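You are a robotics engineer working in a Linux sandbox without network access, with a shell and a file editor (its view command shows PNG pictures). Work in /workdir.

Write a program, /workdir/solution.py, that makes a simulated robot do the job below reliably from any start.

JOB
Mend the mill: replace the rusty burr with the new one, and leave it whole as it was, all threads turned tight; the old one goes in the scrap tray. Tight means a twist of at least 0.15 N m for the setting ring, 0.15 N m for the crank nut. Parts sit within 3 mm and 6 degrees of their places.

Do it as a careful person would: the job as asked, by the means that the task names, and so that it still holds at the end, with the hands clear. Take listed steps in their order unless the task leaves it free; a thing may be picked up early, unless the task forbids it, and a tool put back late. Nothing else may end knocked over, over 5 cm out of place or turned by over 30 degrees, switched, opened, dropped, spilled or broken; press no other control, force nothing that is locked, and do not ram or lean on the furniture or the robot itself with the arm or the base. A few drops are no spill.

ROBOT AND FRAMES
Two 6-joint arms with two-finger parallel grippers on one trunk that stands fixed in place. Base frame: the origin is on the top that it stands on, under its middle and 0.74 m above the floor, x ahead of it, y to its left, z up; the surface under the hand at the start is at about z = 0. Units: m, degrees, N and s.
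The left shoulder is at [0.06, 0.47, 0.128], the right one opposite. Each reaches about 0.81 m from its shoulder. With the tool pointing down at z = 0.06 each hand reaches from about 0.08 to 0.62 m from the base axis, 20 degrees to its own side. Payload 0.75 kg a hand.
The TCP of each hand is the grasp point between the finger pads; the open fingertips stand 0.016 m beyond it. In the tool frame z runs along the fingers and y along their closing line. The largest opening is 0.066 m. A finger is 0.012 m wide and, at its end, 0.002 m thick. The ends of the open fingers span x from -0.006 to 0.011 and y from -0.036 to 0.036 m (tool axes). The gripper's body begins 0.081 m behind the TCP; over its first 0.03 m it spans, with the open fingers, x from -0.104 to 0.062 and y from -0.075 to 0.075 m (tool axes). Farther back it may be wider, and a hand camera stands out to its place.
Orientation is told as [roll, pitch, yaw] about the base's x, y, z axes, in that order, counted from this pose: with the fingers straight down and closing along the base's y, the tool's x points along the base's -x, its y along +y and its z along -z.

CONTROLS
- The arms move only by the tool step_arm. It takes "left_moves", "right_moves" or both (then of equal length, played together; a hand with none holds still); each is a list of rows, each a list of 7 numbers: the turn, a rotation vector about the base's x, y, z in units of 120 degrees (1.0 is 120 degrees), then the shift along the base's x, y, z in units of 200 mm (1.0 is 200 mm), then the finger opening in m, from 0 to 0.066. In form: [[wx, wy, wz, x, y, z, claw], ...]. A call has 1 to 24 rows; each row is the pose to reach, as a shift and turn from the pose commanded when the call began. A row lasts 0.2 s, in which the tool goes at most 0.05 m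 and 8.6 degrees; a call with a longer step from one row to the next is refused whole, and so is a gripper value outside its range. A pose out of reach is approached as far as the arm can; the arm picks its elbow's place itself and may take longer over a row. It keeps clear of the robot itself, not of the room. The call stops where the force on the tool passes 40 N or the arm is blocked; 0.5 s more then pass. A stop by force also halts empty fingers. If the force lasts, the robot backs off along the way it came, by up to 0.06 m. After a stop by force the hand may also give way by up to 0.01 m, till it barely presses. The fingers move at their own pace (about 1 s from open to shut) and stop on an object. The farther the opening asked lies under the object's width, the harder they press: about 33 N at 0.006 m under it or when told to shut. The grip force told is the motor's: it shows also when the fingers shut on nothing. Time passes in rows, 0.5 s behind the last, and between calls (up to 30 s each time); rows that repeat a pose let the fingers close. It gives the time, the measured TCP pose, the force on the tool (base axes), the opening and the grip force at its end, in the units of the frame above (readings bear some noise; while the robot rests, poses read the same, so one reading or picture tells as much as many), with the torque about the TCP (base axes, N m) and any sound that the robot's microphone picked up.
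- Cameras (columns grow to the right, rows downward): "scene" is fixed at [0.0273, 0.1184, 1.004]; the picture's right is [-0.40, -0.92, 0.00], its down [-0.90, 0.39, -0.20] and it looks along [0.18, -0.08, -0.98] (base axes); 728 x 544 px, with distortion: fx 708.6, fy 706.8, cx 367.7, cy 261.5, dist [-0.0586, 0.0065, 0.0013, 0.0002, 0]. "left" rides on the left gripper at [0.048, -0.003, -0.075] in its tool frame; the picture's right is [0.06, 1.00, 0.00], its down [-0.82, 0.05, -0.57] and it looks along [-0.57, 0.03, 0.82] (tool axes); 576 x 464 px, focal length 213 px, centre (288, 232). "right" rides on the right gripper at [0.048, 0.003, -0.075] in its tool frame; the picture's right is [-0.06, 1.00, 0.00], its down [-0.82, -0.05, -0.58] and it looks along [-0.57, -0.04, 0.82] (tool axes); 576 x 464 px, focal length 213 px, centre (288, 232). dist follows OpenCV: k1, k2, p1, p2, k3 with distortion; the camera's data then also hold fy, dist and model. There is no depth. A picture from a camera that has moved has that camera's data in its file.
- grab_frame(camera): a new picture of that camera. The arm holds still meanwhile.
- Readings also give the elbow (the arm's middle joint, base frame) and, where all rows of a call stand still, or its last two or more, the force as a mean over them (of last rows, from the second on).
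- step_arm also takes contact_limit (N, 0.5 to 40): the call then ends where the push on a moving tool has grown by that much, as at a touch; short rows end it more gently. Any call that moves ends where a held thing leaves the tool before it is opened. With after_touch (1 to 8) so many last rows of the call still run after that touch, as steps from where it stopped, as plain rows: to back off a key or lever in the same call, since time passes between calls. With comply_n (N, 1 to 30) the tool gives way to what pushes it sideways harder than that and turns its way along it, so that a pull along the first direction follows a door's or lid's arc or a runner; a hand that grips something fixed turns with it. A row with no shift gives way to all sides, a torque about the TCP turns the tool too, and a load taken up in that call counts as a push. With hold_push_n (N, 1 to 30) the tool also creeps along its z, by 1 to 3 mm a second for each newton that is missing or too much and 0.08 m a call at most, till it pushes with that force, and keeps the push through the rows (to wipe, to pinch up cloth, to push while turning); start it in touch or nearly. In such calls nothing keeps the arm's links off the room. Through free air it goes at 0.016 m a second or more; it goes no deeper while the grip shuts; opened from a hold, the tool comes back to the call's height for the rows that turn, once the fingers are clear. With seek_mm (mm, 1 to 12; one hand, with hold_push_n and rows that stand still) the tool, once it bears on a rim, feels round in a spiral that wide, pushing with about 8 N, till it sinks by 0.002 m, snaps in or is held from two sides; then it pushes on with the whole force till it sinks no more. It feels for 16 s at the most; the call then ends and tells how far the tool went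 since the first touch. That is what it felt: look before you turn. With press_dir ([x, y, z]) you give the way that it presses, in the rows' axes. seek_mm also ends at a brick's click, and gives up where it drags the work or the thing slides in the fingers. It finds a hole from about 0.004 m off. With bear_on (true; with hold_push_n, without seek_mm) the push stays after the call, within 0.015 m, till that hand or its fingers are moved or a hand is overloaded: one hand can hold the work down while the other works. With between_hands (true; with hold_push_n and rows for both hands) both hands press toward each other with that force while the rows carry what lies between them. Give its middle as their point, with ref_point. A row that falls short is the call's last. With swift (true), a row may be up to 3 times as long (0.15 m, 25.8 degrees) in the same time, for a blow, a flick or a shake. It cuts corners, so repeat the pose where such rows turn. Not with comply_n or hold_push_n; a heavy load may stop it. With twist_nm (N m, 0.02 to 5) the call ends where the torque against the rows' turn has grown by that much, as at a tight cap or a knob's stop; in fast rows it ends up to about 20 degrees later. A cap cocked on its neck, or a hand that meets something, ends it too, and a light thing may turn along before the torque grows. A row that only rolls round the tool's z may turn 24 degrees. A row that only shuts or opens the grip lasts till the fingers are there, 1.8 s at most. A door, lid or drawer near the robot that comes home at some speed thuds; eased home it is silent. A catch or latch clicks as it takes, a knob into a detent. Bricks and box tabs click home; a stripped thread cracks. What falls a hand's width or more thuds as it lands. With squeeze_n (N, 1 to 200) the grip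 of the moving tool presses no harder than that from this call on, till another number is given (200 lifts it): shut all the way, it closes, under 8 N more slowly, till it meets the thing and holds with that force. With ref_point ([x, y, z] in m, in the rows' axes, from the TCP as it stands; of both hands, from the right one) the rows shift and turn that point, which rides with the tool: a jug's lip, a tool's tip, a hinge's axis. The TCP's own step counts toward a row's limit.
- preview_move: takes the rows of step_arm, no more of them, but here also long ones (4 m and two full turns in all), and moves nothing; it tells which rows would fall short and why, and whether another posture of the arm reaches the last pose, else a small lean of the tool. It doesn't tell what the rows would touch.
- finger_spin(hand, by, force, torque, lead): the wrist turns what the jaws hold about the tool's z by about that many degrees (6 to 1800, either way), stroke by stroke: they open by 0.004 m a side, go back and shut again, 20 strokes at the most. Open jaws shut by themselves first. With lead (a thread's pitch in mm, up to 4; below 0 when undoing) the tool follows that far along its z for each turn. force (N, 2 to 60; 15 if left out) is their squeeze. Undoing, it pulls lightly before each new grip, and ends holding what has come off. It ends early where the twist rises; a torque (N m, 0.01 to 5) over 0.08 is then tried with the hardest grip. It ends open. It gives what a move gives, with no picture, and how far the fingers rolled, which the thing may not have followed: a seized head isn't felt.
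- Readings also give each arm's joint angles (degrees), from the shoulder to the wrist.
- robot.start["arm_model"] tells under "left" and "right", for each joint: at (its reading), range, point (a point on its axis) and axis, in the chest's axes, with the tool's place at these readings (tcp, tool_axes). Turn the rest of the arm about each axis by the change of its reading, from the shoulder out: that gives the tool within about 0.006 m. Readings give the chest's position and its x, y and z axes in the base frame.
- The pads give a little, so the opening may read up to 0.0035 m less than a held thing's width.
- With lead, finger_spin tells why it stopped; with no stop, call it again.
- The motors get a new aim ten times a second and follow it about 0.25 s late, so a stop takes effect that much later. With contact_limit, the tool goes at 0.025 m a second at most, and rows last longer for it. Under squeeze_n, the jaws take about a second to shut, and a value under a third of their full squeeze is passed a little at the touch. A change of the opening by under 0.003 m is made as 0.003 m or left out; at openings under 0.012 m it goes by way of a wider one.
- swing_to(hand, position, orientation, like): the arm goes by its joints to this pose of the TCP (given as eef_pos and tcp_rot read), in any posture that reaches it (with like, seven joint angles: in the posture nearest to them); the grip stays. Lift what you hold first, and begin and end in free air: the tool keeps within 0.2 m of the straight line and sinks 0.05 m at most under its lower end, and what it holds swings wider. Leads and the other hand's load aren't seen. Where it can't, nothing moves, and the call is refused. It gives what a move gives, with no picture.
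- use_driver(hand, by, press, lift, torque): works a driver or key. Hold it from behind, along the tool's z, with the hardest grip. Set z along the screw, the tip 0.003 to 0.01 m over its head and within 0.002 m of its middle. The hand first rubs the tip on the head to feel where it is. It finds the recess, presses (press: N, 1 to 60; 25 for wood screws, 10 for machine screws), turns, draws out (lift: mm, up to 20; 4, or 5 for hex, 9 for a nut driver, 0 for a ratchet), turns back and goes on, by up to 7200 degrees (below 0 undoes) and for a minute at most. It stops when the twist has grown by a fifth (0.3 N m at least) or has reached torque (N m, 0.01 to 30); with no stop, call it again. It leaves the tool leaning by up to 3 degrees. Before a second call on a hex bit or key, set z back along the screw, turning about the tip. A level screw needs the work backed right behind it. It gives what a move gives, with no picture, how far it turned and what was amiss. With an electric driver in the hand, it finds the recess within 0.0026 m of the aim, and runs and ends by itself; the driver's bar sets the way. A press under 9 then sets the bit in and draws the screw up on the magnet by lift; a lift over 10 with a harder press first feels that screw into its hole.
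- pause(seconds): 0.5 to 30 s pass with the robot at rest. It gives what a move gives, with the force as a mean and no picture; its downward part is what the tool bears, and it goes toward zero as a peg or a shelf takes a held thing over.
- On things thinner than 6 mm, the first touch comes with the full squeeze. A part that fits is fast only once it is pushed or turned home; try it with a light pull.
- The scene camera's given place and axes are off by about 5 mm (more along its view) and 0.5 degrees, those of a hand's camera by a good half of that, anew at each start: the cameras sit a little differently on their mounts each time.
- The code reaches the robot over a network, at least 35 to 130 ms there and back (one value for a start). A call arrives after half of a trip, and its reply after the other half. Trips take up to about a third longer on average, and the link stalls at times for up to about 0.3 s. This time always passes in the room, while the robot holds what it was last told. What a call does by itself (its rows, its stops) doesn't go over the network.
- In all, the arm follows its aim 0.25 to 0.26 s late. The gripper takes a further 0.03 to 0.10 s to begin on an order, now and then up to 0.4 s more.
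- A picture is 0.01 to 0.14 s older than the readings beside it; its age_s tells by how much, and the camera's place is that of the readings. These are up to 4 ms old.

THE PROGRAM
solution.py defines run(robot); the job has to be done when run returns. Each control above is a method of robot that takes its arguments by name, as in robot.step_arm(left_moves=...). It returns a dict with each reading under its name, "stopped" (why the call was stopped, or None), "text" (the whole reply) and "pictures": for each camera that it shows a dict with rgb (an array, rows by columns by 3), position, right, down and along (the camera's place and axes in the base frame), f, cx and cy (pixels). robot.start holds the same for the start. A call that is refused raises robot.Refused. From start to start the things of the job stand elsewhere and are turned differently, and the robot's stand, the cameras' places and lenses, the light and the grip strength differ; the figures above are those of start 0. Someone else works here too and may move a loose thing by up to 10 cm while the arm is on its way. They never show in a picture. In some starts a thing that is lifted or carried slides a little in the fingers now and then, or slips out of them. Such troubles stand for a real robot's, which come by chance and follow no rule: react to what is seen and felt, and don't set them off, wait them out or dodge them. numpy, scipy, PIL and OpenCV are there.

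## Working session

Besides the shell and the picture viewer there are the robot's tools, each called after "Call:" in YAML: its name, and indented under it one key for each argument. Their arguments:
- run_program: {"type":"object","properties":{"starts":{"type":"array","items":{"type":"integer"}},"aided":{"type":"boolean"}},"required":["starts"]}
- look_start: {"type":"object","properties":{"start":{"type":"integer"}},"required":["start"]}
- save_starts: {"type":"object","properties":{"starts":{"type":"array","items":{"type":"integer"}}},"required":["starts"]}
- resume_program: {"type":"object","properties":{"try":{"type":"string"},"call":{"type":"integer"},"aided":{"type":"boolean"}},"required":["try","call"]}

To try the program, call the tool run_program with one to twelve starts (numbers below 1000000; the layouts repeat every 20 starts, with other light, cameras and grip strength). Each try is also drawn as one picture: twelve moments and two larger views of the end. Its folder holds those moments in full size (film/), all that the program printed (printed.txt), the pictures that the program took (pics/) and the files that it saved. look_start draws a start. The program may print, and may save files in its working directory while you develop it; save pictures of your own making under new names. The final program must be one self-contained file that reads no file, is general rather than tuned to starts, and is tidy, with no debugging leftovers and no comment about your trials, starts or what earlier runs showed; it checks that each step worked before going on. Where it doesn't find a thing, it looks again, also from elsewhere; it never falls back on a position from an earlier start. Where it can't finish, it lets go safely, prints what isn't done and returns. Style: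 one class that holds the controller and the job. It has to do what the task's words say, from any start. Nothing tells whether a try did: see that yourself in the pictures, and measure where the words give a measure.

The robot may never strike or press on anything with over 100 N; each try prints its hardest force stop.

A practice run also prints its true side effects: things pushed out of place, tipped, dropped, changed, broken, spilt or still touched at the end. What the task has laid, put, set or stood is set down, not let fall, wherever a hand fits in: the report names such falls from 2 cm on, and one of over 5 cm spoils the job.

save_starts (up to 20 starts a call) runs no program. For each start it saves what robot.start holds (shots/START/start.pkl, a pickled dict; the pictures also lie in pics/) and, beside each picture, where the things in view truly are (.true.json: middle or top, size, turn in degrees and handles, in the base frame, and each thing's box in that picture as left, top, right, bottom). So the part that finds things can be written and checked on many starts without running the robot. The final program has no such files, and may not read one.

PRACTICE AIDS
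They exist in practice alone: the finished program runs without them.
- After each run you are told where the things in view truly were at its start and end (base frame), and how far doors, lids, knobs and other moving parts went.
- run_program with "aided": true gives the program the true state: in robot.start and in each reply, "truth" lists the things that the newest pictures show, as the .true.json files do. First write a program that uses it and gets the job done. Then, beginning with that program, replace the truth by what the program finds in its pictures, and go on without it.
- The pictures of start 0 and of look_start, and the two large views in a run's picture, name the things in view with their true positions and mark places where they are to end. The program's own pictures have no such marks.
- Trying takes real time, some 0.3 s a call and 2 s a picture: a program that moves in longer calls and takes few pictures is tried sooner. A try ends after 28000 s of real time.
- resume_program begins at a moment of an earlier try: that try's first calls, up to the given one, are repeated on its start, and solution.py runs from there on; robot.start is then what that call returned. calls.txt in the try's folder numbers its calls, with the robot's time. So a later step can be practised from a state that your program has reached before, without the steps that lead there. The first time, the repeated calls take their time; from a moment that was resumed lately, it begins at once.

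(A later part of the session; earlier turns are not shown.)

```bash
cd /workdir; ls; wc -l src/*.py; cat src/p1_head.py src/p2_arm.py
```

```text
__pycache__
dev
pics
runs
shots
solution.py
src
src_028
src_033
start0
v
  154 src/p1_head.py
  253 src/p2_arm.py
  152 src/p3_vision.py
  227 src/p4_find.py
  679 src/p5_job.py
 1465 total
"""Mend the spice mill: swap its rusty burr for the new one and build it up again.

The right hand takes the mill apart, parks the parts on the board and puts them back; the left hand
lifts the rusty burr into the scrap tray. Things are found by fitting the outlines of simple solids
to the edges in the pictures. Every view of the mill also refines a calibration of the arm that
looks, since the motors' readings alone are off by more than the parts' play.

Poses are 4 x 4 matrices in the base frame; lengths are in metres and angles in radians, except in
the tables of shapes, which are in millimetres. A thing's frame lies in the middle of its foot.
"""
import cv2
import numpy as np
from scipy.spatial.transform import Rotation

MM = 1e-3
DEG = np.pi / 180


def frame(x=0.0, y=0.0, z=0.0, yaw=0.0):
    """An upright pose."""
    return twist([x, y, z, 0.0, 0.0, yaw])


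def twist(six):
    """The pose that has a shift and a rotation vector."""
    pose = np.eye(4)
    pose[:3, :3] = cv2.Rodrigues(np.array(six[3:], float))[0]
    pose[:3, 3] = six[:3]
    return pose


def gap(start, end):
    """The shift and rotation vector from one pose to another, in the first one's axes."""
    between = np.linalg.solve(start, end)
    return np.r_[between[:3, 3], Rotation.from_matrix(between[:3, :3]).as_rotvec()]


def apply(pose, points):
    """Points of a frame, told in the frame that its pose is given in."""
    return points @ pose[:3, :3].T + pose[:3, 3]


def wrap(angle):
    """The same direction within half a turn of zero."""
    return (angle + np.pi) % (2 * np.pi) - np.pi


def heading(pose):
    """The direction of a pose's x axis, seen from above."""
    return np.arctan2(pose[1, 0], pose[0, 0])


def lathe(*profile, x=0.0, y=0.0):
    """The corners of a round solid from its (radius, height) pairs."""
    turn = np.exp(2j * np.pi * np.arange(40) / 40)
    return np.concatenate([np.c_[x + r * turn.real, y + r * turn.imag, np.full(40, z)] for r, z in profile]) * MM


def slab(half_x, half_y, low, high, corner=0.0, x=0.0):
    """The corners of a block, rounded at its upright edges if asked."""
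    rim = lathe((corner, low), (corner, high))[::1 if corner else 40]
    return np.concatenate([rim + np.array([x + i * (half_x - corner), j * (half_y - corner), 0]) * MM
                           for i in (-1, 1) for j in (-1, 1)])


def level_grid(half_x, half_y, z):
    """Points two millimetres apart on a level rectangle."""
    return np.stack(np.meshgrid(np.arange(-half_x, half_x + 1, 2), np.arange(-half_y, half_y + 1, 2), z), -1).reshape(-1, 3) * MM


# A shape is a list of convex pieces from the bottom up: (colour, how it looks against what lies
# around it, corners). Pieces of one colour show no edge against each other.
DARK, LIGHT, ANY, HIDING = 1, -1, 0, None
BURR = [('flutes', ANY, lathe((17.3, 0), (17.3, 1.5), (10, 20))),
        ('flutes', ANY, lathe((9.5, 20), (9.5, 42))),
        ('top', ANY, lathe((9.5, 42))),
        ('bore', DARK, lathe((5.5, 42)))]
SHAPES = {
    'mill': [('wood', DARK, slab(60, 60, 0.8, 9)),
             ('wood', DARK, slab(50, 50, 9, 61.5)),
             ('wood', DARK, slab(57, 57, 61.5, 66.5)),
             ('wood', HIDING, lathe((25, 68), (36, 82), (46.7, 96))),
             ('wood', DARK, lathe((46.7, 96))),
             ('bowl', DARK, lathe((43.7, 96))),
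             ('shaft', HIDING, lathe((5, 90), (5, 137), (4, 149)))],
    'tip': [('steel', ANY, lathe((2.5, 150), (2.5, 158.8), (1.5, 160)))],
    'rusty burr': BURR,
    'new burr': BURR,
    'spring': [('coil', ANY, lathe((7.45, 0), (7.45, 15.5))),
               ('bore', ANY, lathe((6, 15.5)))],
    'ring': [('side', ANY, lathe((15, 0), (15, 10))),
             ('top', ANY, lathe((14.8, 10))),
             ('bore', ANY, lathe((5.2, 10)))],
    'crank': [('iron', DARK, lathe((9.5, 0), (9.5, 12))),
              ('iron', DARK, slab(44, 5.5, 7, 12, x=44)),
              ('bore', ANY, lathe((4.6, 12))),
              ('knob', ANY, lathe((5, 13), (9.5, 22), (12, 31), (7, 40), x=82))],
    'nut': [('brass', ANY, lathe((8, 0), (8, 11))),
            ('brass', ANY, lathe((12.3, 11), (12.3, 20))),
            ('dome', ANY, lathe((12.1, 20), (8, 22.6)))],
    'board': [('white', LIGHT, slab(110, 90, 8, 8, corner=12))],
    'pegs': [('peg', ANY, lathe((4, 8), (4, 17), y=y)) for y in (-43, 43)],
    'tray': [('teal', ANY, slab(55, 45, 24, 24, corner=12))],
}
FINGER = np.array([(11, 0, 16), (11, 3, 16), (-6, 0, 16), (-6, 3, 16),
                   (22, 0, -70), (22, 60, -70), (-22, 0, -70), (-22, 60, -70)]) * MM

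# For each part: its foot's height in the mill, the grasp point's height over its foot, its width
# there, and the squeeze in N that it is carried with.
SEAT = {'rusty burr': 0.070, 'new burr': 0.070, 'spring': 0.112, 'ring': 0.127, 'crank': 0.137, 'nut': 0.149}
GRASP = {'rusty burr': 0.044, 'new burr': 0.044, 'spring': 0.019, 'ring': 0.016, 'crank': 0.018, 'nut': 0.020}
WIDTH = {'rusty burr': 0.0187, 'new burr': 0.0187, 'spring': 0.0153, 'ring': 0.029, 'crank': 0.0188, 'nut': 0.0228}
SQUEEZE = {'rusty burr': 25, 'new burr': 25, 'spring': 12, 'ring': 25, 'crank': 25, 'nut': 25}
# Ways in which a part may slide in the fingers: forward and up in millimetres, and its tilt in degrees.
SLIDES = [(3, 0, 0), (-3, 0, 0), (6, 0, 0), (-6, 0, 0), (0, -3, 0), (0, -6, 0), (0, 0, 6), (0, 0, -6), (0, 0, 12), (0, 0, -12)]
# How far the threaded parts rise per radian, and how far they turn from their seat till they are free.
LEAD = {'ring': 1.5 * MM / (2 * np.pi), 'nut': 0.8 * MM / (2 * np.pi)}
THREAD = {'ring': 3 * 2 * np.pi, 'nut': 6 * 2 * np.pi}
# The nut drags the crank round as it tightens, so the crank is first set this far ahead of its place.
CRANK_LEAD = 4 * DEG
# Upright posts (x, y, radius, top) that stand for a thing when the hand needs room.
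POSTS = {'rusty burr': [(0, 0, 17.5, 10), (0, 0, 10, 42)], 'new burr': [(0, 0, 17.5, 10), (0, 0, 10, 42)],
         'spring': [(0, 0, 8, 16)], 'ring': [(0, 0, 15, 10)], 'nut': [(0, 0, 12, 23)],
         'crank': [(0, 0, 10, 12), (21, 0, 7, 12), (42, 0, 7, 12), (62, 0, 7, 12), (82, 0, 12, 40)],
         'mill': [(0, 0, 84, 67), (0, 0, 47, 96), (0, 0, 5, 160)],
         'board': [(0, 43, 4, 17), (0, -43, 4, 17)]}
HALF_SIZE = {'board': np.array([0.11, 0.09]), 'tray': np.array([0.055, 0.045])}
SHAFT_TOP = 0.160
KNOB = np.array([0.082, 0.0, 0.030])
BOARD_TOP = 0.008
TRAY_FLOOR = 0.004

SIDE = {'left': -1, 'right': 1}
JOINTS = [0, 1, 3, 4, 5, 6]
FINGERS_DOWN = np.diag([-1.0, 1.0, -1.0, 1.0])
FINGERTIP = 0.016
WRIST = 0.200
REACH = 0.595
OPEN = 0.066
ROLL_LIMIT = 160 * DEG
TRAVEL = 0.235
# Joint by joint: how far the command must lead per N m of the arm's weight, and against friction.
SAG = np.array([0, -0.14, -0.15, 0, -0.5, 0]) * DEG
FRICTION = np.array([0.1, 0.6, 0.2, 0.12, 0.12, 0.0]) * DEG
# The calibration holds, for each arm, 6 joint offsets, 3 compliances and the camera's mount; then
# come x, y and yaw of the mill and of the board. These are the spreads of an arm's values before any look.
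ARM_SPREAD = np.r_[[1.5 * DEG] * 6, 0.05 * DEG, 0.1 * DEG, 0.3 * DEG, [3 * MM] * 3, [0.35 * DEG] * 3]
ARM_VALUES = {'left': slice(0, 15), 'right': slice(15, 30)}
PLACE_VALUES = {'mill': slice(30, 33), 'board': slice(33, 36)}
# Where a hand looks from to calibrate: at what, how high and how far back, and its roll, lean and sway in degrees.
LOOKOUTS = [('mill', 0.25, 0.02, 0, 0, 0), ('mill', 0.23, 0.0, 110, 0, 0), ('mill', 0.22, 0.05, 0, 25, 0),
            ('mill', 0.23, 0.0, -110, 0, 0), ('mill', 0.23, 0.02, -30, 10, 20), ('mill', 0.23, 0.02, 30, 10, -20),
            ('mill', 0.22, 0.0, 0, 0, 0), ('mill', 0.22, 0.16, 0, 0, 0),
            ('board', 0.2, 0.02, 0, 0, 0), ('board', 0.13, -0.05, 140, 0, 0), ('board', 0.12, 0.06, 0, 0, 0)]


class MillMender:
    """The controller of both arms, and the job."""

    def __init__(self, robot):
        self.robot = robot
        self.reading = robot.start
        self.model = {hand: self.arm_model(hand) for hand in SIDE}
        self.mount = {hand: np.linalg.solve(self.read_pose(hand), self.camera_pose(robot.start['pictures'][hand]))
                      for hand in SIDE}
        self.calibration = np.zeros(36)
        self.spread = np.diag(np.r_[ARM_SPREAD, ARM_SPREAD, np.zeros(6)] ** 2)
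        self.command = {hand: self.motors(hand) for hand in SIDE}
        self.aim = dict(self.command)
        self.opening = {hand: OPEN for hand in SIDE}
        self.scene_shift = np.zeros(3)
        self.mounted = ['rusty burr', 'spring', 'ring', 'crank', 'nut']
        self.standing = {}
        self.tray = None
        self.held = {hand: None for hand in SIDE}
        self.crank_turn = 0.0
        self.unscrewed = {name: 0.0 for name in THREAD}

    # ---- kinematics

    def arm_model(self, hand):
        """An arm's joints as (reading, point, axis) and its tool's pose at these readings."""
        given = self.reading['arm_model'][hand]
        chest = np.array(self.reading['chest position'])
        points, axes = np.array(given['point'])[JOINTS] + chest, np.array(given['axis'])[JOINTS]
        tool = np.eye(4)
        tool[:3, :3] = Rotation.from_matrix(np.array(given['tool_axes']).T).as_matrix()
        tool[:3, 3] = points[5] = given['tcp'] + chest
        axes[5] = tool[:3, 2] * np.sign(axes[5] @ tool[:3, 2])
        return list(zip(np.radians(given['at'])[JOINTS], points, axes / np.linalg.norm(axes, axis=1)[:, None])), tool

    def chain(self, hand, angles):
        """The tool's pose, and the joints' points and axes, at these angles."""
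        joints, tool = self.model[hand]
        pose, points, axes = np.eye(4), [], []
        for (rest, point, axis), angle in zip(joints, angles):
            points.append(apply(pose, point))
            axes.append(pose[:3, :3] @ axis)
            turn = twist(np.r_[0, 0, 0, axis * (angle - rest)])
            turn[:3, 3] = point - turn[:3, :3] @ point
            pose = pose @ turn
        return pose @ tool, np.array(points), np.array(axes)

    def solve(self, hand, goal, angles):
        """The joint angles near the given ones that put the tool at a pose."""
        for _ in range(60):
            pose, points, axes = self.chain(hand, angles)
            miss = (gap(pose, goal).reshape(2, 3) @ pose[:3, :3].T).ravel()
            if np.abs(miss).max() < 1e-6:
                return angles
            step = np.linalg.solve(np.c_[np.cross(axes, pose[:3, 3] - points), axes].T, miss)
            angles = angles + step * min(1, 0.25 / np.abs(step).max())
        raise RuntimeError(f'a pose is out of the {hand} arm\'s reach')

    def load(self, hand, angles):
        """The torques that the arm's own weight puts on its joints."""
        pose, points, axes = self.chain(hand, angles)
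        links = ((1, 7.85, points[1] + points[2]), (2, 7.36, points[2] + points[4]), (4, 8.83, points[4] + pose[:3, 3]))
        torques = np.zeros(6)
        for last, weight, ends in links:
            torques[:last + 1] += (np.cross(ends / 2 - points, (0, 0, -weight)) * axes).sum(1)[:last + 1]
        return torques

    def offsets(self, hand, angles, calibration):
        """How far the joints truly stand from the motors' readings."""
        values = calibration[ARM_VALUES[hand]]
        return values[:6] + np.array([0, values[6], values[7], 0, values[8], 0]) * self.load(hand, angles)

    def true_pose(self, hand, angles, calibration):
        """Where the tool truly is at these readings."""
        return self.chain(hand, angles + self.offsets(hand, angles, calibration))[0]

    def read_pose(self, hand):
        """The tool's pose as the motors tell it."""
        pose = frame(*self.reading[hand + '_eef_pos'])
        pose[:3, :3] = Rotation.from_euler('xyz', self.reading[hand + '_tcp_rot'], degrees=True).as_matrix()
        return pose @ FINGERS_DOWN

    def motors(self, hand):
        """The joints' readings, refined by the tool's pose, which is told more finely."""
        return self.solve(hand, self.read_pose(hand), np.radians(self.reading[hand + '_joint angles'])[JOINTS])

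    def tool(self, hand):
        """Where the tool truly is now."""
        return self.true_pose(hand, self.motors(hand), self.calibration)

    def shoulder(self, hand):
        """The point that an arm's reach counts from."""
        return self.model[hand][0][1][1]

    def bearing(self, hand, pose):
        """The direction from a shoulder to a pose, seen from above."""
        x, y, _ = pose[:3, 3] - self.shoulder(hand)
        return np.arctan2(y, x)

    def distance(self, hand, pose):
        """How far a pose is from a shoulder, seen from above."""
        return np.linalg.norm(pose[:2, 3] - self.shoulder(hand)[:2])

    def stretch(self, hand, pose):
        """How far the wrist is from the shoulder with the tool at a pose."""
        return np.linalg.norm(apply(pose, np.array([0, 0, -WRIST])) - self.shoulder(hand))

    def reachable(self, hand, pose, pivot=None):
        """A tool pose, leant about a point (the TCP unless given) just enough to be in reach."""
        bearing = self.bearing(hand, pose)
        pivot = frame(*(pose[:3, 3] if pivot is None else pivot), bearing)
        for lean in np.arange(0, 50, 0.25) * DEG:
            leant = pivot @ twist([0, 0, 0, 0, -lean, 0]) @ np.linalg.solve(pivot, pose)
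            if self.stretch(hand, leant) <= REACH:
                return leant
        raise RuntimeError(f'a place is out of the {hand} arm\'s reach')

    def motors_for(self, hand, pose):
        """The readings at which the tool truly has this pose."""
        bearing = self.bearing(hand, pose)
        roll = wrap(bearing - heading(pose @ FINGERS_DOWN))
        angles = self.solve(hand, pose, np.array([SIDE[hand] * bearing, 0.3, 1.2, 0.0, 1.5, SIDE[hand] * roll]))
        angles = angles - self.offsets(hand, angles, self.calibration)
        angles[5] = np.clip(angles[5], -170 * DEG, 170 * DEG)
        return angles

    @staticmethod
    def pointing_down(point, yaw, lean=0.0):
        """A tool pose with the fingers down, leant about their closing line if asked."""
        return frame(*point, yaw) @ twist([0, 0, 0, 0, -lean, 0]) @ FINGERS_DOWN

    # ---- motion

    def call(self, name, **arguments):
        """Use one of the robot's controls and keep its readings."""
        self.reading = getattr(self.robot, name)(**arguments)
        return self.reading

    def rows_between(self, hand, start, end, pace):
        """How many rows it takes to go from one set of joint angles to another."""
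        if np.abs(end - start)[:5].max() < 1e-9:
            return max(1, int(np.ceil(abs(end[5] - start[5]) / (22 * DEG))))
        poses = [self.chain(hand, angles)[0] for angles in np.linspace(start, end, 5)]
        parts = np.array([gap(*pair) for pair in zip(poses, poses[1:])]).reshape(4, 2, 3)
        return max(1, int(np.ceil(4 * (np.linalg.norm(parts, axis=2) / (pace, 7.8 * DEG)).max())))

    def drive(self, hand, targets, pace=0.035, rest=0, **options):
        """Run an arm's command through these joint angles, at most pace metres a row."""
        path = [self.command[hand]]
        for target in targets:
            path += list(np.linspace(path[-1], target, self.rows_between(hand, path[-1], target, pace) + 1)[1:])
        path = path[1:] + path[-1:] * rest
        for first in range(0, len(path), 24):
            start = self.chain(hand, self.command[hand])[0]
            rows, before = [], np.zeros(3)
            for angles in path[first:first + 24]:
                shift, turn = gap(start, self.chain(hand, angles)[0]).reshape(2, 3) @ start[:3, :3].T
                if np.linalg.norm(turn - before) > np.pi:
                    turn = turn * (1 - 2 * np.pi / np.linalg.norm(turn))
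                rows.append([*(turn / (120 * DEG)).tolist(), *(shift / 0.2).tolist(), self.opening[hand]])
                before = turn
            reply = self.call('step_arm', **{hand + '_moves': rows}, **options)
            self.command[hand] = angles
            if reply['stopped'] or any('out of reach' in key for key in reply):
                self.command[hand] = self.aim[hand] = self.motors(hand)
                raise RuntimeError(f'the {hand} arm stopped: {reply["stopped"] or "out of reach"}')

    def command_for(self, hand, angles, way=0.0):
        """The command under which the joints come to rest at these angles, arriving from the given way (-1 to 1)."""
        return angles + SAG * self.load(hand, angles) + way * FRICTION

    def move(self, hand, *poses, **options):
        """Take the tool through true poses."""
        targets, before = [], self.motors(hand)
        for pose in poses:
            angles = self.motors_for(hand, pose)
            targets.append(self.command_for(hand, angles, np.clip((angles - before) / (0.1 * DEG), -1, 1)))
            before = self.aim[hand] = angles
        self.drive(hand, targets, **options)

    @staticmethod
    def line(start, end):
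        """Poses along the straight way to the end, a centimetre apart at most."""
        six = gap(start, end)
        return [start @ twist(six * share) for share in np.linspace(0, 1, 2 + int(np.linalg.norm(six[:3]) / 0.01))[1:]]

    def settle(self, hand, pose, tolerance=0.5 * MM):
        """Bring the tool to rest at a pose in free air, correcting what friction leaves over."""
        goal = self.aim[hand] = self.motors_for(hand, pose)
        extra = np.zeros(6)
        for _ in range(8):
            now = self.tool(hand)
            miss = pose[:3, 3] - now[:3, 3]
            if np.hypot(*miss[:2]) < tolerance and abs(miss[2]) < 3 * tolerance and \
                    np.abs(gap(now, pose)[3:]).max() < DEG:
                break
            before = goal - self.motors(hand)
            way = np.sign(before) * (np.abs(before) > np.array([0.03, 0.05, 0.05, 0.08, 0.08, 0.5]) * DEG)
            self.drive(hand, [self.command_for(hand, goal, way) + extra], rest=1)
            extra = extra + 0.5 * np.clip(goal - self.motors(hand), -0.2 * DEG, 0.2 * DEG)

    def ease(self, hand):
        """Take the lead against friction out of the command, so that the arm bears on nothing."""
        eased = self.command_for(hand, self.aim[hand])
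        if not np.allclose(eased, self.command[hand], atol=1e-5):
            self.drive(hand, [eased])

    def roll(self, hand, angle):
        """Turn the tool about its own axis, anticlockwise seen from above."""
        relaxed = self.command_for(hand, self.aim[hand])
        turn = np.array([0, 0, 0, 0, 0, -SIDE[hand] * angle])
        self.aim[hand] = self.aim[hand] + turn
        self.drive(hand, [relaxed, relaxed + turn][np.allclose(relaxed, self.command[hand], atol=1e-5):], rest=1)

    def fingers(self, hand, opening, **options):
        """Open or shut the fingers."""
        self.opening[hand] = min(opening, OPEN)
        self.drive(hand, [self.command[hand]], **options)

    def swing(self, hand, pose):
        """Swing an arm to a pose by its joints; after that its command is known exactly."""
        self.aim[hand] = self.motors_for(hand, pose)
        angles = self.command_for(hand, self.aim[hand])
        goal = self.chain(hand, angles)[0] @ FINGERS_DOWN
        reply = self.call('swing_to', hand=hand, position=goal[:3, 3].tolist(),
                          orientation=Rotation.from_matrix(goal[:3, :3]).as_euler('xyz', degrees=True).tolist(),
                          like=np.degrees(np.insert(angles, 2, 0.0)).tolist())
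        self.command[hand] = self.motors(hand) if reply['stopped'] else angles

    def rise(self, hand, height):
        """Lift the tool straight up to a height, unless it is there."""
        start = self.tool(hand)
        if start[2, 3] < height - 5 * MM:
            end = frame(z=height - start[2, 3]) @ start
            self.move(hand, *(self.reachable(hand, pose) for pose in self.line(start, end)[::-2][::-1]), pace=0.025)

    def travel(self, hand, pose):
        """Go to a pose from above, high enough to pass over the mill if the way leads near it."""
        start = self.tool(hand)
        track = np.linspace(start[:2, 3], pose[:2, 3], 12)
        near = np.linalg.norm(track - self.mill()[:2, 3], axis=1).min() < 0.16
        height = max(TRAVEL if near else 0.115, min(start[2, 3], pose[2, 3]))
        self.rise(hand, height)
        above = self.reachable(hand, frame(z=max(0.0, height - pose[2, 3])) @ pose)
        self.move(hand, above, *(self.reachable(hand, step) for step in self.line(above, pose)[::-3][::-1]))

    def park(self, hand):
        """Put an arm aside, out of the other's way and out of the scene camera's sight."""
        self.rise(hand, TRAVEL)
        self.swing(hand, self.pointing_down(self.shoulder(hand) + (0.28, 0.0, 0.13), 0.0))
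```

```bash
cd /workdir; cat src/p5_job.py | head -420
```

```text
    # ---- room for the hand

    def is_over(self, name, point, margin=0.0):
        """Whether a point lies over the board or the tray, or within a margin of it."""
        pose = self.tray if name == 'tray' else self.place(name)
        return (np.abs(np.linalg.solve(pose, np.r_[point[:2], 0, 1])[:2]) < HALF_SIZE[name] + margin).all()

    def grounded(self, pose):
        """An upright pose on whatever lies under a pose: the board, the tray's floor or the table."""
        point = pose[:2, 3]
        height = BOARD_TOP if self.is_over('board', point) else TRAY_FLOOR if self.is_over('tray', point) else 0.0
        return frame(*point, height, heading(pose))

    @staticmethod
    def posts_of(name, pose):
        """The upright posts (x, y, radius, top) that stand for a thing."""
        posts = np.reshape(POSTS[name], (-1, 4)) * MM
        return np.insert(apply(pose, posts[:, [0, 1, 3]]), 2, posts[:, 2], axis=1)

    def obstacles(self, without=None):
        """The posts of the robot's trunk and of everything that stands around."""
        things = {**self.standing, **{name: self.place(name) for name in PLACE_VALUES},
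                  **{name: self.seat(name) for name in self.mounted}}
        return np.vstack([(0, 0, 0.03, 1.0)] + [self.posts_of(*thing) for thing in things.items() if thing[0] != without])

    @staticmethod
    def apart(posts, others):
        """The least gap between two sets of posts."""
        return (np.linalg.norm(posts[:, None, :2] - others[:, :2], axis=2) - posts[:, 2:3] - others[:, 2]).min()

    @staticmethod
    def room(pose, opening, posts):
        """The least sideways gap between the hand at a pose and the posts."""
        x, y, z = apply(np.linalg.inv(pose), np.c_[posts[:, :2], np.minimum(posts[:, 3], pose[2, 3] + 0.12)]).T
        up = FINGERTIP - z
        body = up > 0.085
        beyond = np.maximum(np.where(body, -0.104, -0.006 - 0.2 * up) - x, x - np.where(body, 0.062, 0.011 + 0.2 * up))
        beside = np.abs(y) - np.where(body, 0.075, opening / 2 + 0.003 + 0.5 * up)
        return (np.hypot(beyond.clip(0), beside.clip(0)) - posts[:, 2])[up > -0.005].min()

    def free_spot(self, hand, name, posts):
        """The pose on the board that leaves the held part and the hand the most room among the posts."""
        best = -1.0, None
        for x in np.arange(-0.08, 0.081, 0.01):
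            for y in np.arange(-0.06, 0.061, 0.01):
                place = self.place('board') @ frame(x, y, BOARD_TOP)
                if not 0.2 < self.distance(hand, place) < 0.5 or np.linalg.norm((place - self.mill())[:2, 3]) < 0.18:
                    continue
                for roll in np.arange(-120, 121, 30) * DEG:
                    pose = frame(*place[:3, 3], self.bearing(hand, place) + roll)
                    own = self.posts_of(name, pose)
                    if all(self.is_over('board', post, -0.025) for post in own):
                        space = min(self.apart(own, posts), 0.03,
                                    self.room(self.tool_for(hand, pose), WIDTH[name] + 0.016, posts))
                        best = max(best, (space + 0.04 * np.hypot(x, y) - 0.002 * abs(roll), pose),
                                   key=lambda result: result[0])
        if best[0] < 0.004:
            raise RuntimeError(f'the board has no room for the {name}')
        return best[1]

    # ---- finding things

    def views_around(self):
        """Views of the table, first by the scene camera and then by the hands from more and more places."""
        for hand in SIDE:
            self.park(hand)
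        yield self.look('scene')
        for hand in ('right', 'left'):
            for x, y in ((0.28, 0.26), (0.28, 0.08), (0.16, 0.2)):
                self.travel(hand, self.pointing_down((x, -SIDE[hand] * y, 0.26), 0.0))
                yield self.look(hand)
            self.park(hand)

    def spot_all(self):
        """The poses of the mill, the board and the tray."""
        found = {}
        for view in self.views_around():
            for name in sorted({'mill', 'board', 'tray'} - set(found)):
                pose = self.spot(view, name)
                if pose is not None:
                    found[name] = pose
            if len(found) == 3:
                return found
        raise RuntimeError('the mill, the board or the tray is not to be seen')

    def survey(self):
        """Find the mill, the board and the tray, calibrate the right arm, and find the new burr."""
        self.tray = None
        found = self.spot_all()
        self.park('left')
        for name in PLACE_VALUES:
            self.set_place(name, found[name])
        self.spread[30:, 30:] += np.tile(np.diag([0.01, 0.01, 0.0]) ** 2, (2, 2))
        self.calibrate('right')
        shift = np.mean([self.place(name)[:3, 3] - found[name][:3, 3] for name in PLACE_VALUES], axis=0)
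        self.scene_shift = self.scene_shift + shift
        self.tray = frame(*shift) @ found['tray']
        self.standing['new burr'] = next(self.candidates('new burr', self.place('board'), 0.24))

    def survey_again(self):
        """Note where the mill, the board and the tray stand now, in case they have been moved."""
        found = self.spot_all()
        self.park('left')
        self.tray = found['tray']
        for name in PLACE_VALUES:
            change = gap(self.place(name), found[name])
            if np.hypot(*change[:2]) > 0.008 or abs(np.sin(change[5])) > 3 * DEG:
                self.set_place(name, found[name])

    def candidates(self, name, around, span):
        """Yield the places round a pose where a part seems to stand, from one view after another."""
        taken = self.obstacles(name)
        for view in self.views_around():
            for score, pose in self.search(view, name, frame(*around[:2, 3], BOARD_TOP), span):
                if score > 0.2 and self.apart(np.array([[*pose[:2, 3], 0.0]]), taken) > 0.004:
                    self.note(name, view, pose, score)
                    self.park('left' if name != 'rusty burr' else 'right')
                    yield self.grounded(pose)
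                    taken = np.vstack([taken, (*pose[:2, 3], 0.01, 0.0)])
        raise RuntimeError(f'the {name} is not to be seen')

    def locate(self, hand, name):
        """Measure a standing part's pose; if it has gone from its place, search for it."""
        if not self.inspect(hand, name, self.standing[name]):
            self.survey_again()
            for guess in self.candidates(name, self.standing[name], 0.15):
                if self.inspect(hand, name, guess):
                    break

    def inspect(self, hand, name, guess):
        """Look at a standing part from two sides and note its pose; tells whether it was there."""
        if np.linalg.norm((guess - self.mill())[:2, 3]) < 0.1:
            return False
        self.fingers(hand, OPEN)
        yaw, _ = self.approach(hand, name, guess)
        aside = yaw - np.copysign(150 * DEG, wrap(yaw - self.bearing(hand, guess)))
        height = 0.11 if np.linalg.norm((guess - self.mill())[:2, 3]) > 0.17 else 0.21
        self.travel(hand, self.reachable(hand, self.pointing_down((*guess[:2, 3], height), aside)))
        views = [self.look(hand)]
        self.track(views[0], 'board', 2 * MM, DEG)
        score, guess = self.search(views[0], name, self.grounded(guess), 0.025)[0]
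        self.note('inspect ' + name, views[0], guess, score)
        if score < 0.12:
            return False
        yaw, _ = self.approach(hand, name, self.grounded(guess))
        self.move(hand, *(self.reachable(hand, self.pointing_down((*guess[:2, 3], z), yaw)) for z in (height, 0.08)), rest=1)
        views.append(self.look(hand))
        self.track(views[1], 'board')
        self.place_camera(views[0])
        pose, quality = self.measure(views, name, self.grounded(guess))
        self.note('inspected ' + name, views[1], pose, quality, views=views)
        if quality > 0.35:
            self.standing[name] = pose
        return quality > 0.35

    def measure(self, views, name, guess):
        """A standing part's pose from close views, and how well it fits. It may lean on an edge or a peg."""
        results = []
        for tilt in [0] + list(16 * DEG * np.exp(2j * np.pi * np.arange(8) / 8)):
            start = self.scan(views[-1], SHAPES[name], guess @ twist([0, 0, 0, tilt.real, tilt.imag, 0]), 0.012)[0][1]
            spread = self.about(GRASP[name] / 2, [2 * MM, 2 * MM, (4 if tilt else 1.5) * MM,
                                                  *[(5 if tilt else 1) * DEG] * 2, 3 * DEG])
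            pose, quality, _ = self.fit(views, SHAPES[name], start, spread, (6, 4, 3, 2, 1.5))
            results.append((pose, quality - 0.1) if tilt else (frame(*pose[:3, 3], heading(pose)), quality))
            if results[0][1] > 0.6:
                break
        return max(results, key=lambda result: result[1])

    @staticmethod
    def about(height, spreads):
        """The covariance of a part's pose, from the spreads of its shift and its turn about a point of its axis."""
        lever = np.eye(6)
        lever[0, 4], lever[1, 3] = -height, height
        return lever @ np.diag(spreads) ** 2 @ lever.T

    # ---- holding things

    def tool_for(self, hand, pose):
        """The tool pose that puts the held part at a pose."""
        return self.reachable(hand, pose @ np.linalg.inv(self.held[hand][1]), pose[:3, 3])

    def held_pose(self, hand):
        """Where the held part is now."""
        return self.tool(hand) @ self.held[hand][1]

    def yaw_at(self, hand, name, mill):
        """The way that the hand faces when it handles a part at the mill."""
        return heading(mill) if name == 'crank' else self.bearing(hand, mill)

    def lean_for(self, hand, name, mill):
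        """The lean with which a part has to be held, so that the arm can lift it over the shaft's tip."""
        point, yaw = (*mill[:2, 3], SHAFT_TOP + 0.010 + GRASP[name]), self.yaw_at(hand, name, mill)
        leans = np.arange(0, 25) * DEG * np.sign(np.cos(yaw - self.bearing(hand, mill)))
        return next((lean for lean in leans if self.stretch(hand, self.pointing_down(point, yaw, lean)) <= REACH), leans[-1])

    def grasp(self, name, pose, yaw, lean):
        """The tool pose that grips a part with the hand turned to a yaw; the fingertips stay clear of the ground."""
        height = max(GRASP[name], FINGERTIP + (0.0025 if pose[2, 3] < 0.03 else 0.0))
        return pose @ self.pointing_down((0, 0, height), yaw - heading(pose), lean)

    def approach(self, hand, name, pose):
        """The yaw and lean with which the hand best takes a standing part."""
        lean = 0.0 if name == 'rusty burr' else self.lean_for(hand, name, self.mill())
        if name == 'crank':
            return heading(pose), lean
        bearing, posts = self.bearing(hand, pose), self.obstacles(name)
        return bearing + max(np.arange(-135, 136, 15) * DEG, key=lambda roll: min(
            self.room(self.grasp(name, pose, bearing + roll, lean), WIDTH[name] + 0.018, posts), 0.02) - 0.001 * abs(roll)), lean

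    def grips(self, hand, name):
        """Whether the fingers stand as far apart as a part is wide."""
        return abs(self.reading[hand + '_width'] - WIDTH[name]) < 0.0035

    def shut_on(self, hand, name, squeeze):
        """Shut the fingers and check that the part is between them."""
        self.fingers(hand, 0.0, squeeze_n=squeeze)
        if not self.grips(hand, name):
            raise RuntimeError(f'the {name} is not between the fingers')

    def take_hold(self, hand, name, pose):
        """Note that the fingers have a part that was at a pose; the pads have centred it."""
        upright = self.tool(hand) @ FINGERS_DOWN
        if name != 'crank':
            pose = pose @ frame(yaw=heading(upright) - heading(pose))
        self.held[hand] = name, FINGERS_DOWN @ twist(gap(upright, pose) * (1, 0, 1, 0, 1, 1))
        self.standing.pop(name, None)
        if name in self.mounted:
            self.mounted.remove(name)

    def check_hold(self, hand, view):
        """Measure how the held part sits in the fingers, where it may have slid or tilted."""
        name, in_hand = self.held[hand]
        if not self.grips(hand, name):
            raise RuntimeError(f'the {name} has slipped out of the fingers')
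        guess, pivot = view['tool'] @ in_hand, frame(z=GRASP[name] - 0.008)
        spread = self.about(pivot[2, 3], [1.0 * MM, 0.2 * MM, 0.7 * MM, 0.3 * DEG, 0.7 * DEG, 2 * DEG])
        pose, quality, _ = self.fit([view], SHAPES[name], guess, spread)
        for x, z, tilt in SLIDES:
            slid = guess @ pivot @ twist([x * MM, 0, z * MM, 0, tilt * DEG, 0]) @ np.linalg.inv(pivot)
            other, other_quality, _ = self.fit([view], SHAPES[name], slid, 4 * spread)
            if other_quality - 0.1 > quality:
                pose, quality = other, other_quality - 0.1
        self.note('held ' + name, view, pose, quality, change=gap(guess, pose))
        if quality > 0.35:
            self.held[hand] = name, np.linalg.solve(view['tool'], pose)

    def release(self, hand, name):
        """Ease the arm where it is and open the fingers a little round a part."""
        self.aim[hand] = self.motors(hand)
        self.ease(hand)
        self.fingers(hand, WIDTH[name] + 0.016)

    def let_go(self, hand):
        """Leave the held part where it is and draw the fingers up."""
        name, _ = self.held[hand]
        self.held[hand] = None
        self.release(hand, name)
        self.rise(hand, self.tool(hand)[2, 3] + 0.04)

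    def slide(self, hand, place, end, pace=0.006, lag=0.006):
        """Move the held part up or down over a place till its foot is at a height or bears on something.

        Returns the foot's height.
        """
        foot = self.held_pose(hand)[2, 3]
        heights = np.linspace(foot, end, 2 + int(abs(end - foot) / pace))[1:]
        forces = []
        for height in heights:
            self.move(hand, self.tool_for(hand, frame(z=height - place[2, 3]) @ place), pace=pace * 1.5)
            foot = self.held_pose(hand)[2, 3]
            forces.append(self.reading[hand + '_contact_force'][2])
            self.note('slide', None, self.held_pose(hand), 0, goal=height, hand=hand)
            if foot - height > lag and end < heights[0] or forces[-1] - max(forces[0], 0.0) > 10:
                break
        return foot

    def pick_up(self, hand, name):
        """Take a standing part, held so that it can go onto the shaft."""
        self.locate(hand, name)
        pose = self.standing[name]
        grasp = self.grasp(name, pose, *self.approach(hand, name, pose))
        above = grasp @ frame(z=-0.02)
        self.fingers(hand, WIDTH[name] + 0.018)
        self.move(hand, above)
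        self.settle(hand, above, 1 * MM)
        self.move(hand, *self.line(above, grasp), pace=0.005)
        self.settle(hand, grasp)
        self.shut_on(hand, name, SQUEEZE[name])
        self.take_hold(hand, name, pose)
        self.rise(hand, 0.115)
        self.check_hold(hand, self.look(hand))

    def over_free_spot(self, hand, name):
        """Bring the held part over a bare spot of the board; returns its pose there."""
        posts = self.obstacles()
        for _ in range(5):
            pose = self.free_spot(hand, name, posts)
            self.travel(hand, self.tool_for(hand, frame(z=0.065) @ pose))
            on_board = np.linalg.solve(self.place('board'), pose)
            view = self.watch(hand, 'board')
            self.check_hold(hand, view)
            pose = self.place('board') @ on_board
            if self.is_bare(view, self.posts_of(name, pose)):
                return pose
            posts = np.vstack([posts, self.posts_of(name, pose)])
        raise RuntimeError(f'the board has no bare spot for the {name}')

    def over_tray(self, hand):
        """Bring the held part over the middle of the tray; returns its pose there."""
        self.travel(hand, self.tool_for(hand, frame(*self.tray[:2, 3], 0.07, self.bearing(hand, self.tray))))
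        view = self.look(hand)
        self.check_hold(hand, view)
        spread = np.diag([0.008, 0.008, 0.003, DEG, DEG, 2 * DEG]) ** 2
        tray, quality, _ = self.match(self.past_load(view), SHAPES['tray'], self.tray, spread)
        self.note('tray', view, tray, quality)
        if quality < 0.35:
            raise RuntimeError('the tray is not where it was')
        return frame(*tray[:2, 3], TRAY_FLOOR, self.bearing(hand, tray))

    def put_down(self, hand, name):
        """Stand the held part on the board, or the rusty burr in the tray."""
        pose = self.over_tray(hand) if name == 'rusty burr' else self.over_free_spot(hand, name)
        self.move(hand, *self.line(self.tool(hand), self.tool_for(hand, frame(z=0.011) @ pose)), pace=0.012)
        foot = self.slide(hand, pose, pose[2, 3] - 0.008, pace=0.002, lag=0.003)
        self.note('down ' + name, None, self.held_pose(hand), 0)
        if foot > pose[2, 3] + 0.007:
            raise RuntimeError(f'something lies under the {name}')
        self.standing[name] = self.grounded(self.held_pose(hand))
        self.let_go(hand)

    # ---- the shaft

    def on_shaft(self, hand, height):
        """The held part's pose with its foot on the shaft's axis at a height."""
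        name, _ = self.held[hand]
        return frame(*self.mill()[:2, 3], height, heading(self.seat(name) if name == 'crank' else self.held_pose(hand)))

    def hover(self, hand, name, turn=0.0):
        """Go over the mill with the fingers open, ready for a part, and look at it; returns the view."""
        self.fingers(hand, OPEN)
        pose = self.pointing_down((*self.mill()[:2, 3], 0.205), self.yaw_at(hand, name, self.mill()) + turn)
        self.travel(hand, self.reachable(hand, pose))
        return self.watch(hand)

    def check_seat(self, hand, name):
        """See that the topmost part sits in the mill, from more sides if need be; if it does not, it counts as lost."""
        for turn in np.array([0, 50, -50]) * DEG:
            if self.sits(self.hover(hand, name, turn), name):
                return
        self.mounted.remove(name)
        self.standing[name] = self.mill()
        raise RuntimeError(f'the {name} does not sit in the mill')

    def look_at_crank(self, hand):
        """Measure how far the crank on the mill is turned from its place; returns its pose."""
        view = self.behind(self.hover(hand, 'crank'), [('nut', self.seat('nut'))] if 'nut' in self.mounted else [])
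        place = self.mill() @ frame(z=SEAT['crank'])
        guess = self.scan(view, SHAPES['crank'], place, 1 * MM, np.arange(-35, 36) * DEG)[0][1]
        spread = np.diag([0.5 * MM, 0.5 * MM, 1 * MM, 1 * DEG, 4 * DEG, 2 * DEG]) ** 2
        pose, quality, _ = self.fit([view], SHAPES['crank'], frame(*place[:3, 3], heading(guess)), spread)
        self.note('crank', view, pose, quality)
        if quality < 0.3:
            raise RuntimeError('the crank does not show on the mill')
        self.crank_turn = wrap(heading(pose) - heading(self.mill()))
        return pose

    def set_crank(self, hand):
        """Bring the loose crank to its lead by closing the fingers on its knob, till they all but touch it."""
        self.look_at_crank(hand)
        for _ in range(4):
            if abs(CRANK_LEAD - self.crank_turn) < 1.5 * DEG:
                return
            self.crank_turn += np.clip(CRANK_LEAD - self.crank_turn, -10 * DEG, 10 * DEG)
            above, pose = (self.reachable(hand, self.seat('crank') @ self.pointing_down(KNOB + (0, 0, z), 0.0))
                           for z in (0.035, 0.008))
            self.move(hand, above, pose, pace=0.02)
            self.settle(hand, pose, 0.7 * MM)
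            self.fingers(hand, 0.025)
            self.fingers(hand, OPEN)
            self.move(hand, above)
            self.look_at_crank(hand)

    def grip_in_mill(self, hand, name, lean):
        """Grip a part where it sits in the mill, leaning by so much; returns the part's pose."""
        if name == 'crank':
            on_mill = np.linalg.solve(self.look_at_crank(hand), self.mill())
        else:
            self.hover(hand, name)
            on_mill = np.linalg.solve(self.seat(name), self.mill())
        yaw = self.yaw_at(hand, name, self.seat(name))
        self.fingers(hand, WIDTH[name] + 0.016)
        grasp = self.grasp(name, self.seat(name), yaw, lean)
        above = self.reachable(hand, frame(z=0.192 - grasp[2, 3]) @ grasp)
        self.move(hand, above)
        self.settle(hand, above, 1 * MM)
        self.move(hand, *self.line(above, grasp), pace=0.012)
        self.watch(hand)
        self.settle(hand, self.grasp(name, self.seat(name), yaw, lean))
        self.shut_on(hand, name, SQUEEZE[name])
        return self.mill() @ np.linalg.inv(on_mill)

    def lift_off(self, hand):
        """Draw the held part up off the shaft."""
        name, _ = self.held[hand]
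        place = self.on_shaft(hand, SHAFT_TOP + (0.016 if name == 'crank' else 0.010))
        self.slide(hand, place, place[2, 3], pace=0.008)
        self.settle(hand, self.tool_for(hand, place), 1.5 * MM)
        self.check_hold(hand, self.watch(hand))

    def slip_on(self, hand, name):
        """Put the held part over the shaft's tip and down to its seat, or to the start of its thread."""
        if name in THREAD:
            self.unscrewed[name] = THREAD[name]
        if name == 'crank':
            self.crank_turn = 0.0
        rest = self.seat(name)[2, 3]
        place = frame(*self.mill()[:2, 3], SHAFT_TOP + 0.018, self.yaw_at(hand, name, self.mill()))
        self.travel(hand, self.tool_for(hand, place))
        for offset in np.array([(0, 0), (1.5, 0), (-1.5, 0), (0, 1.5), (0, -1.5), (3, 0), (-3, 0)]) * MM:
```

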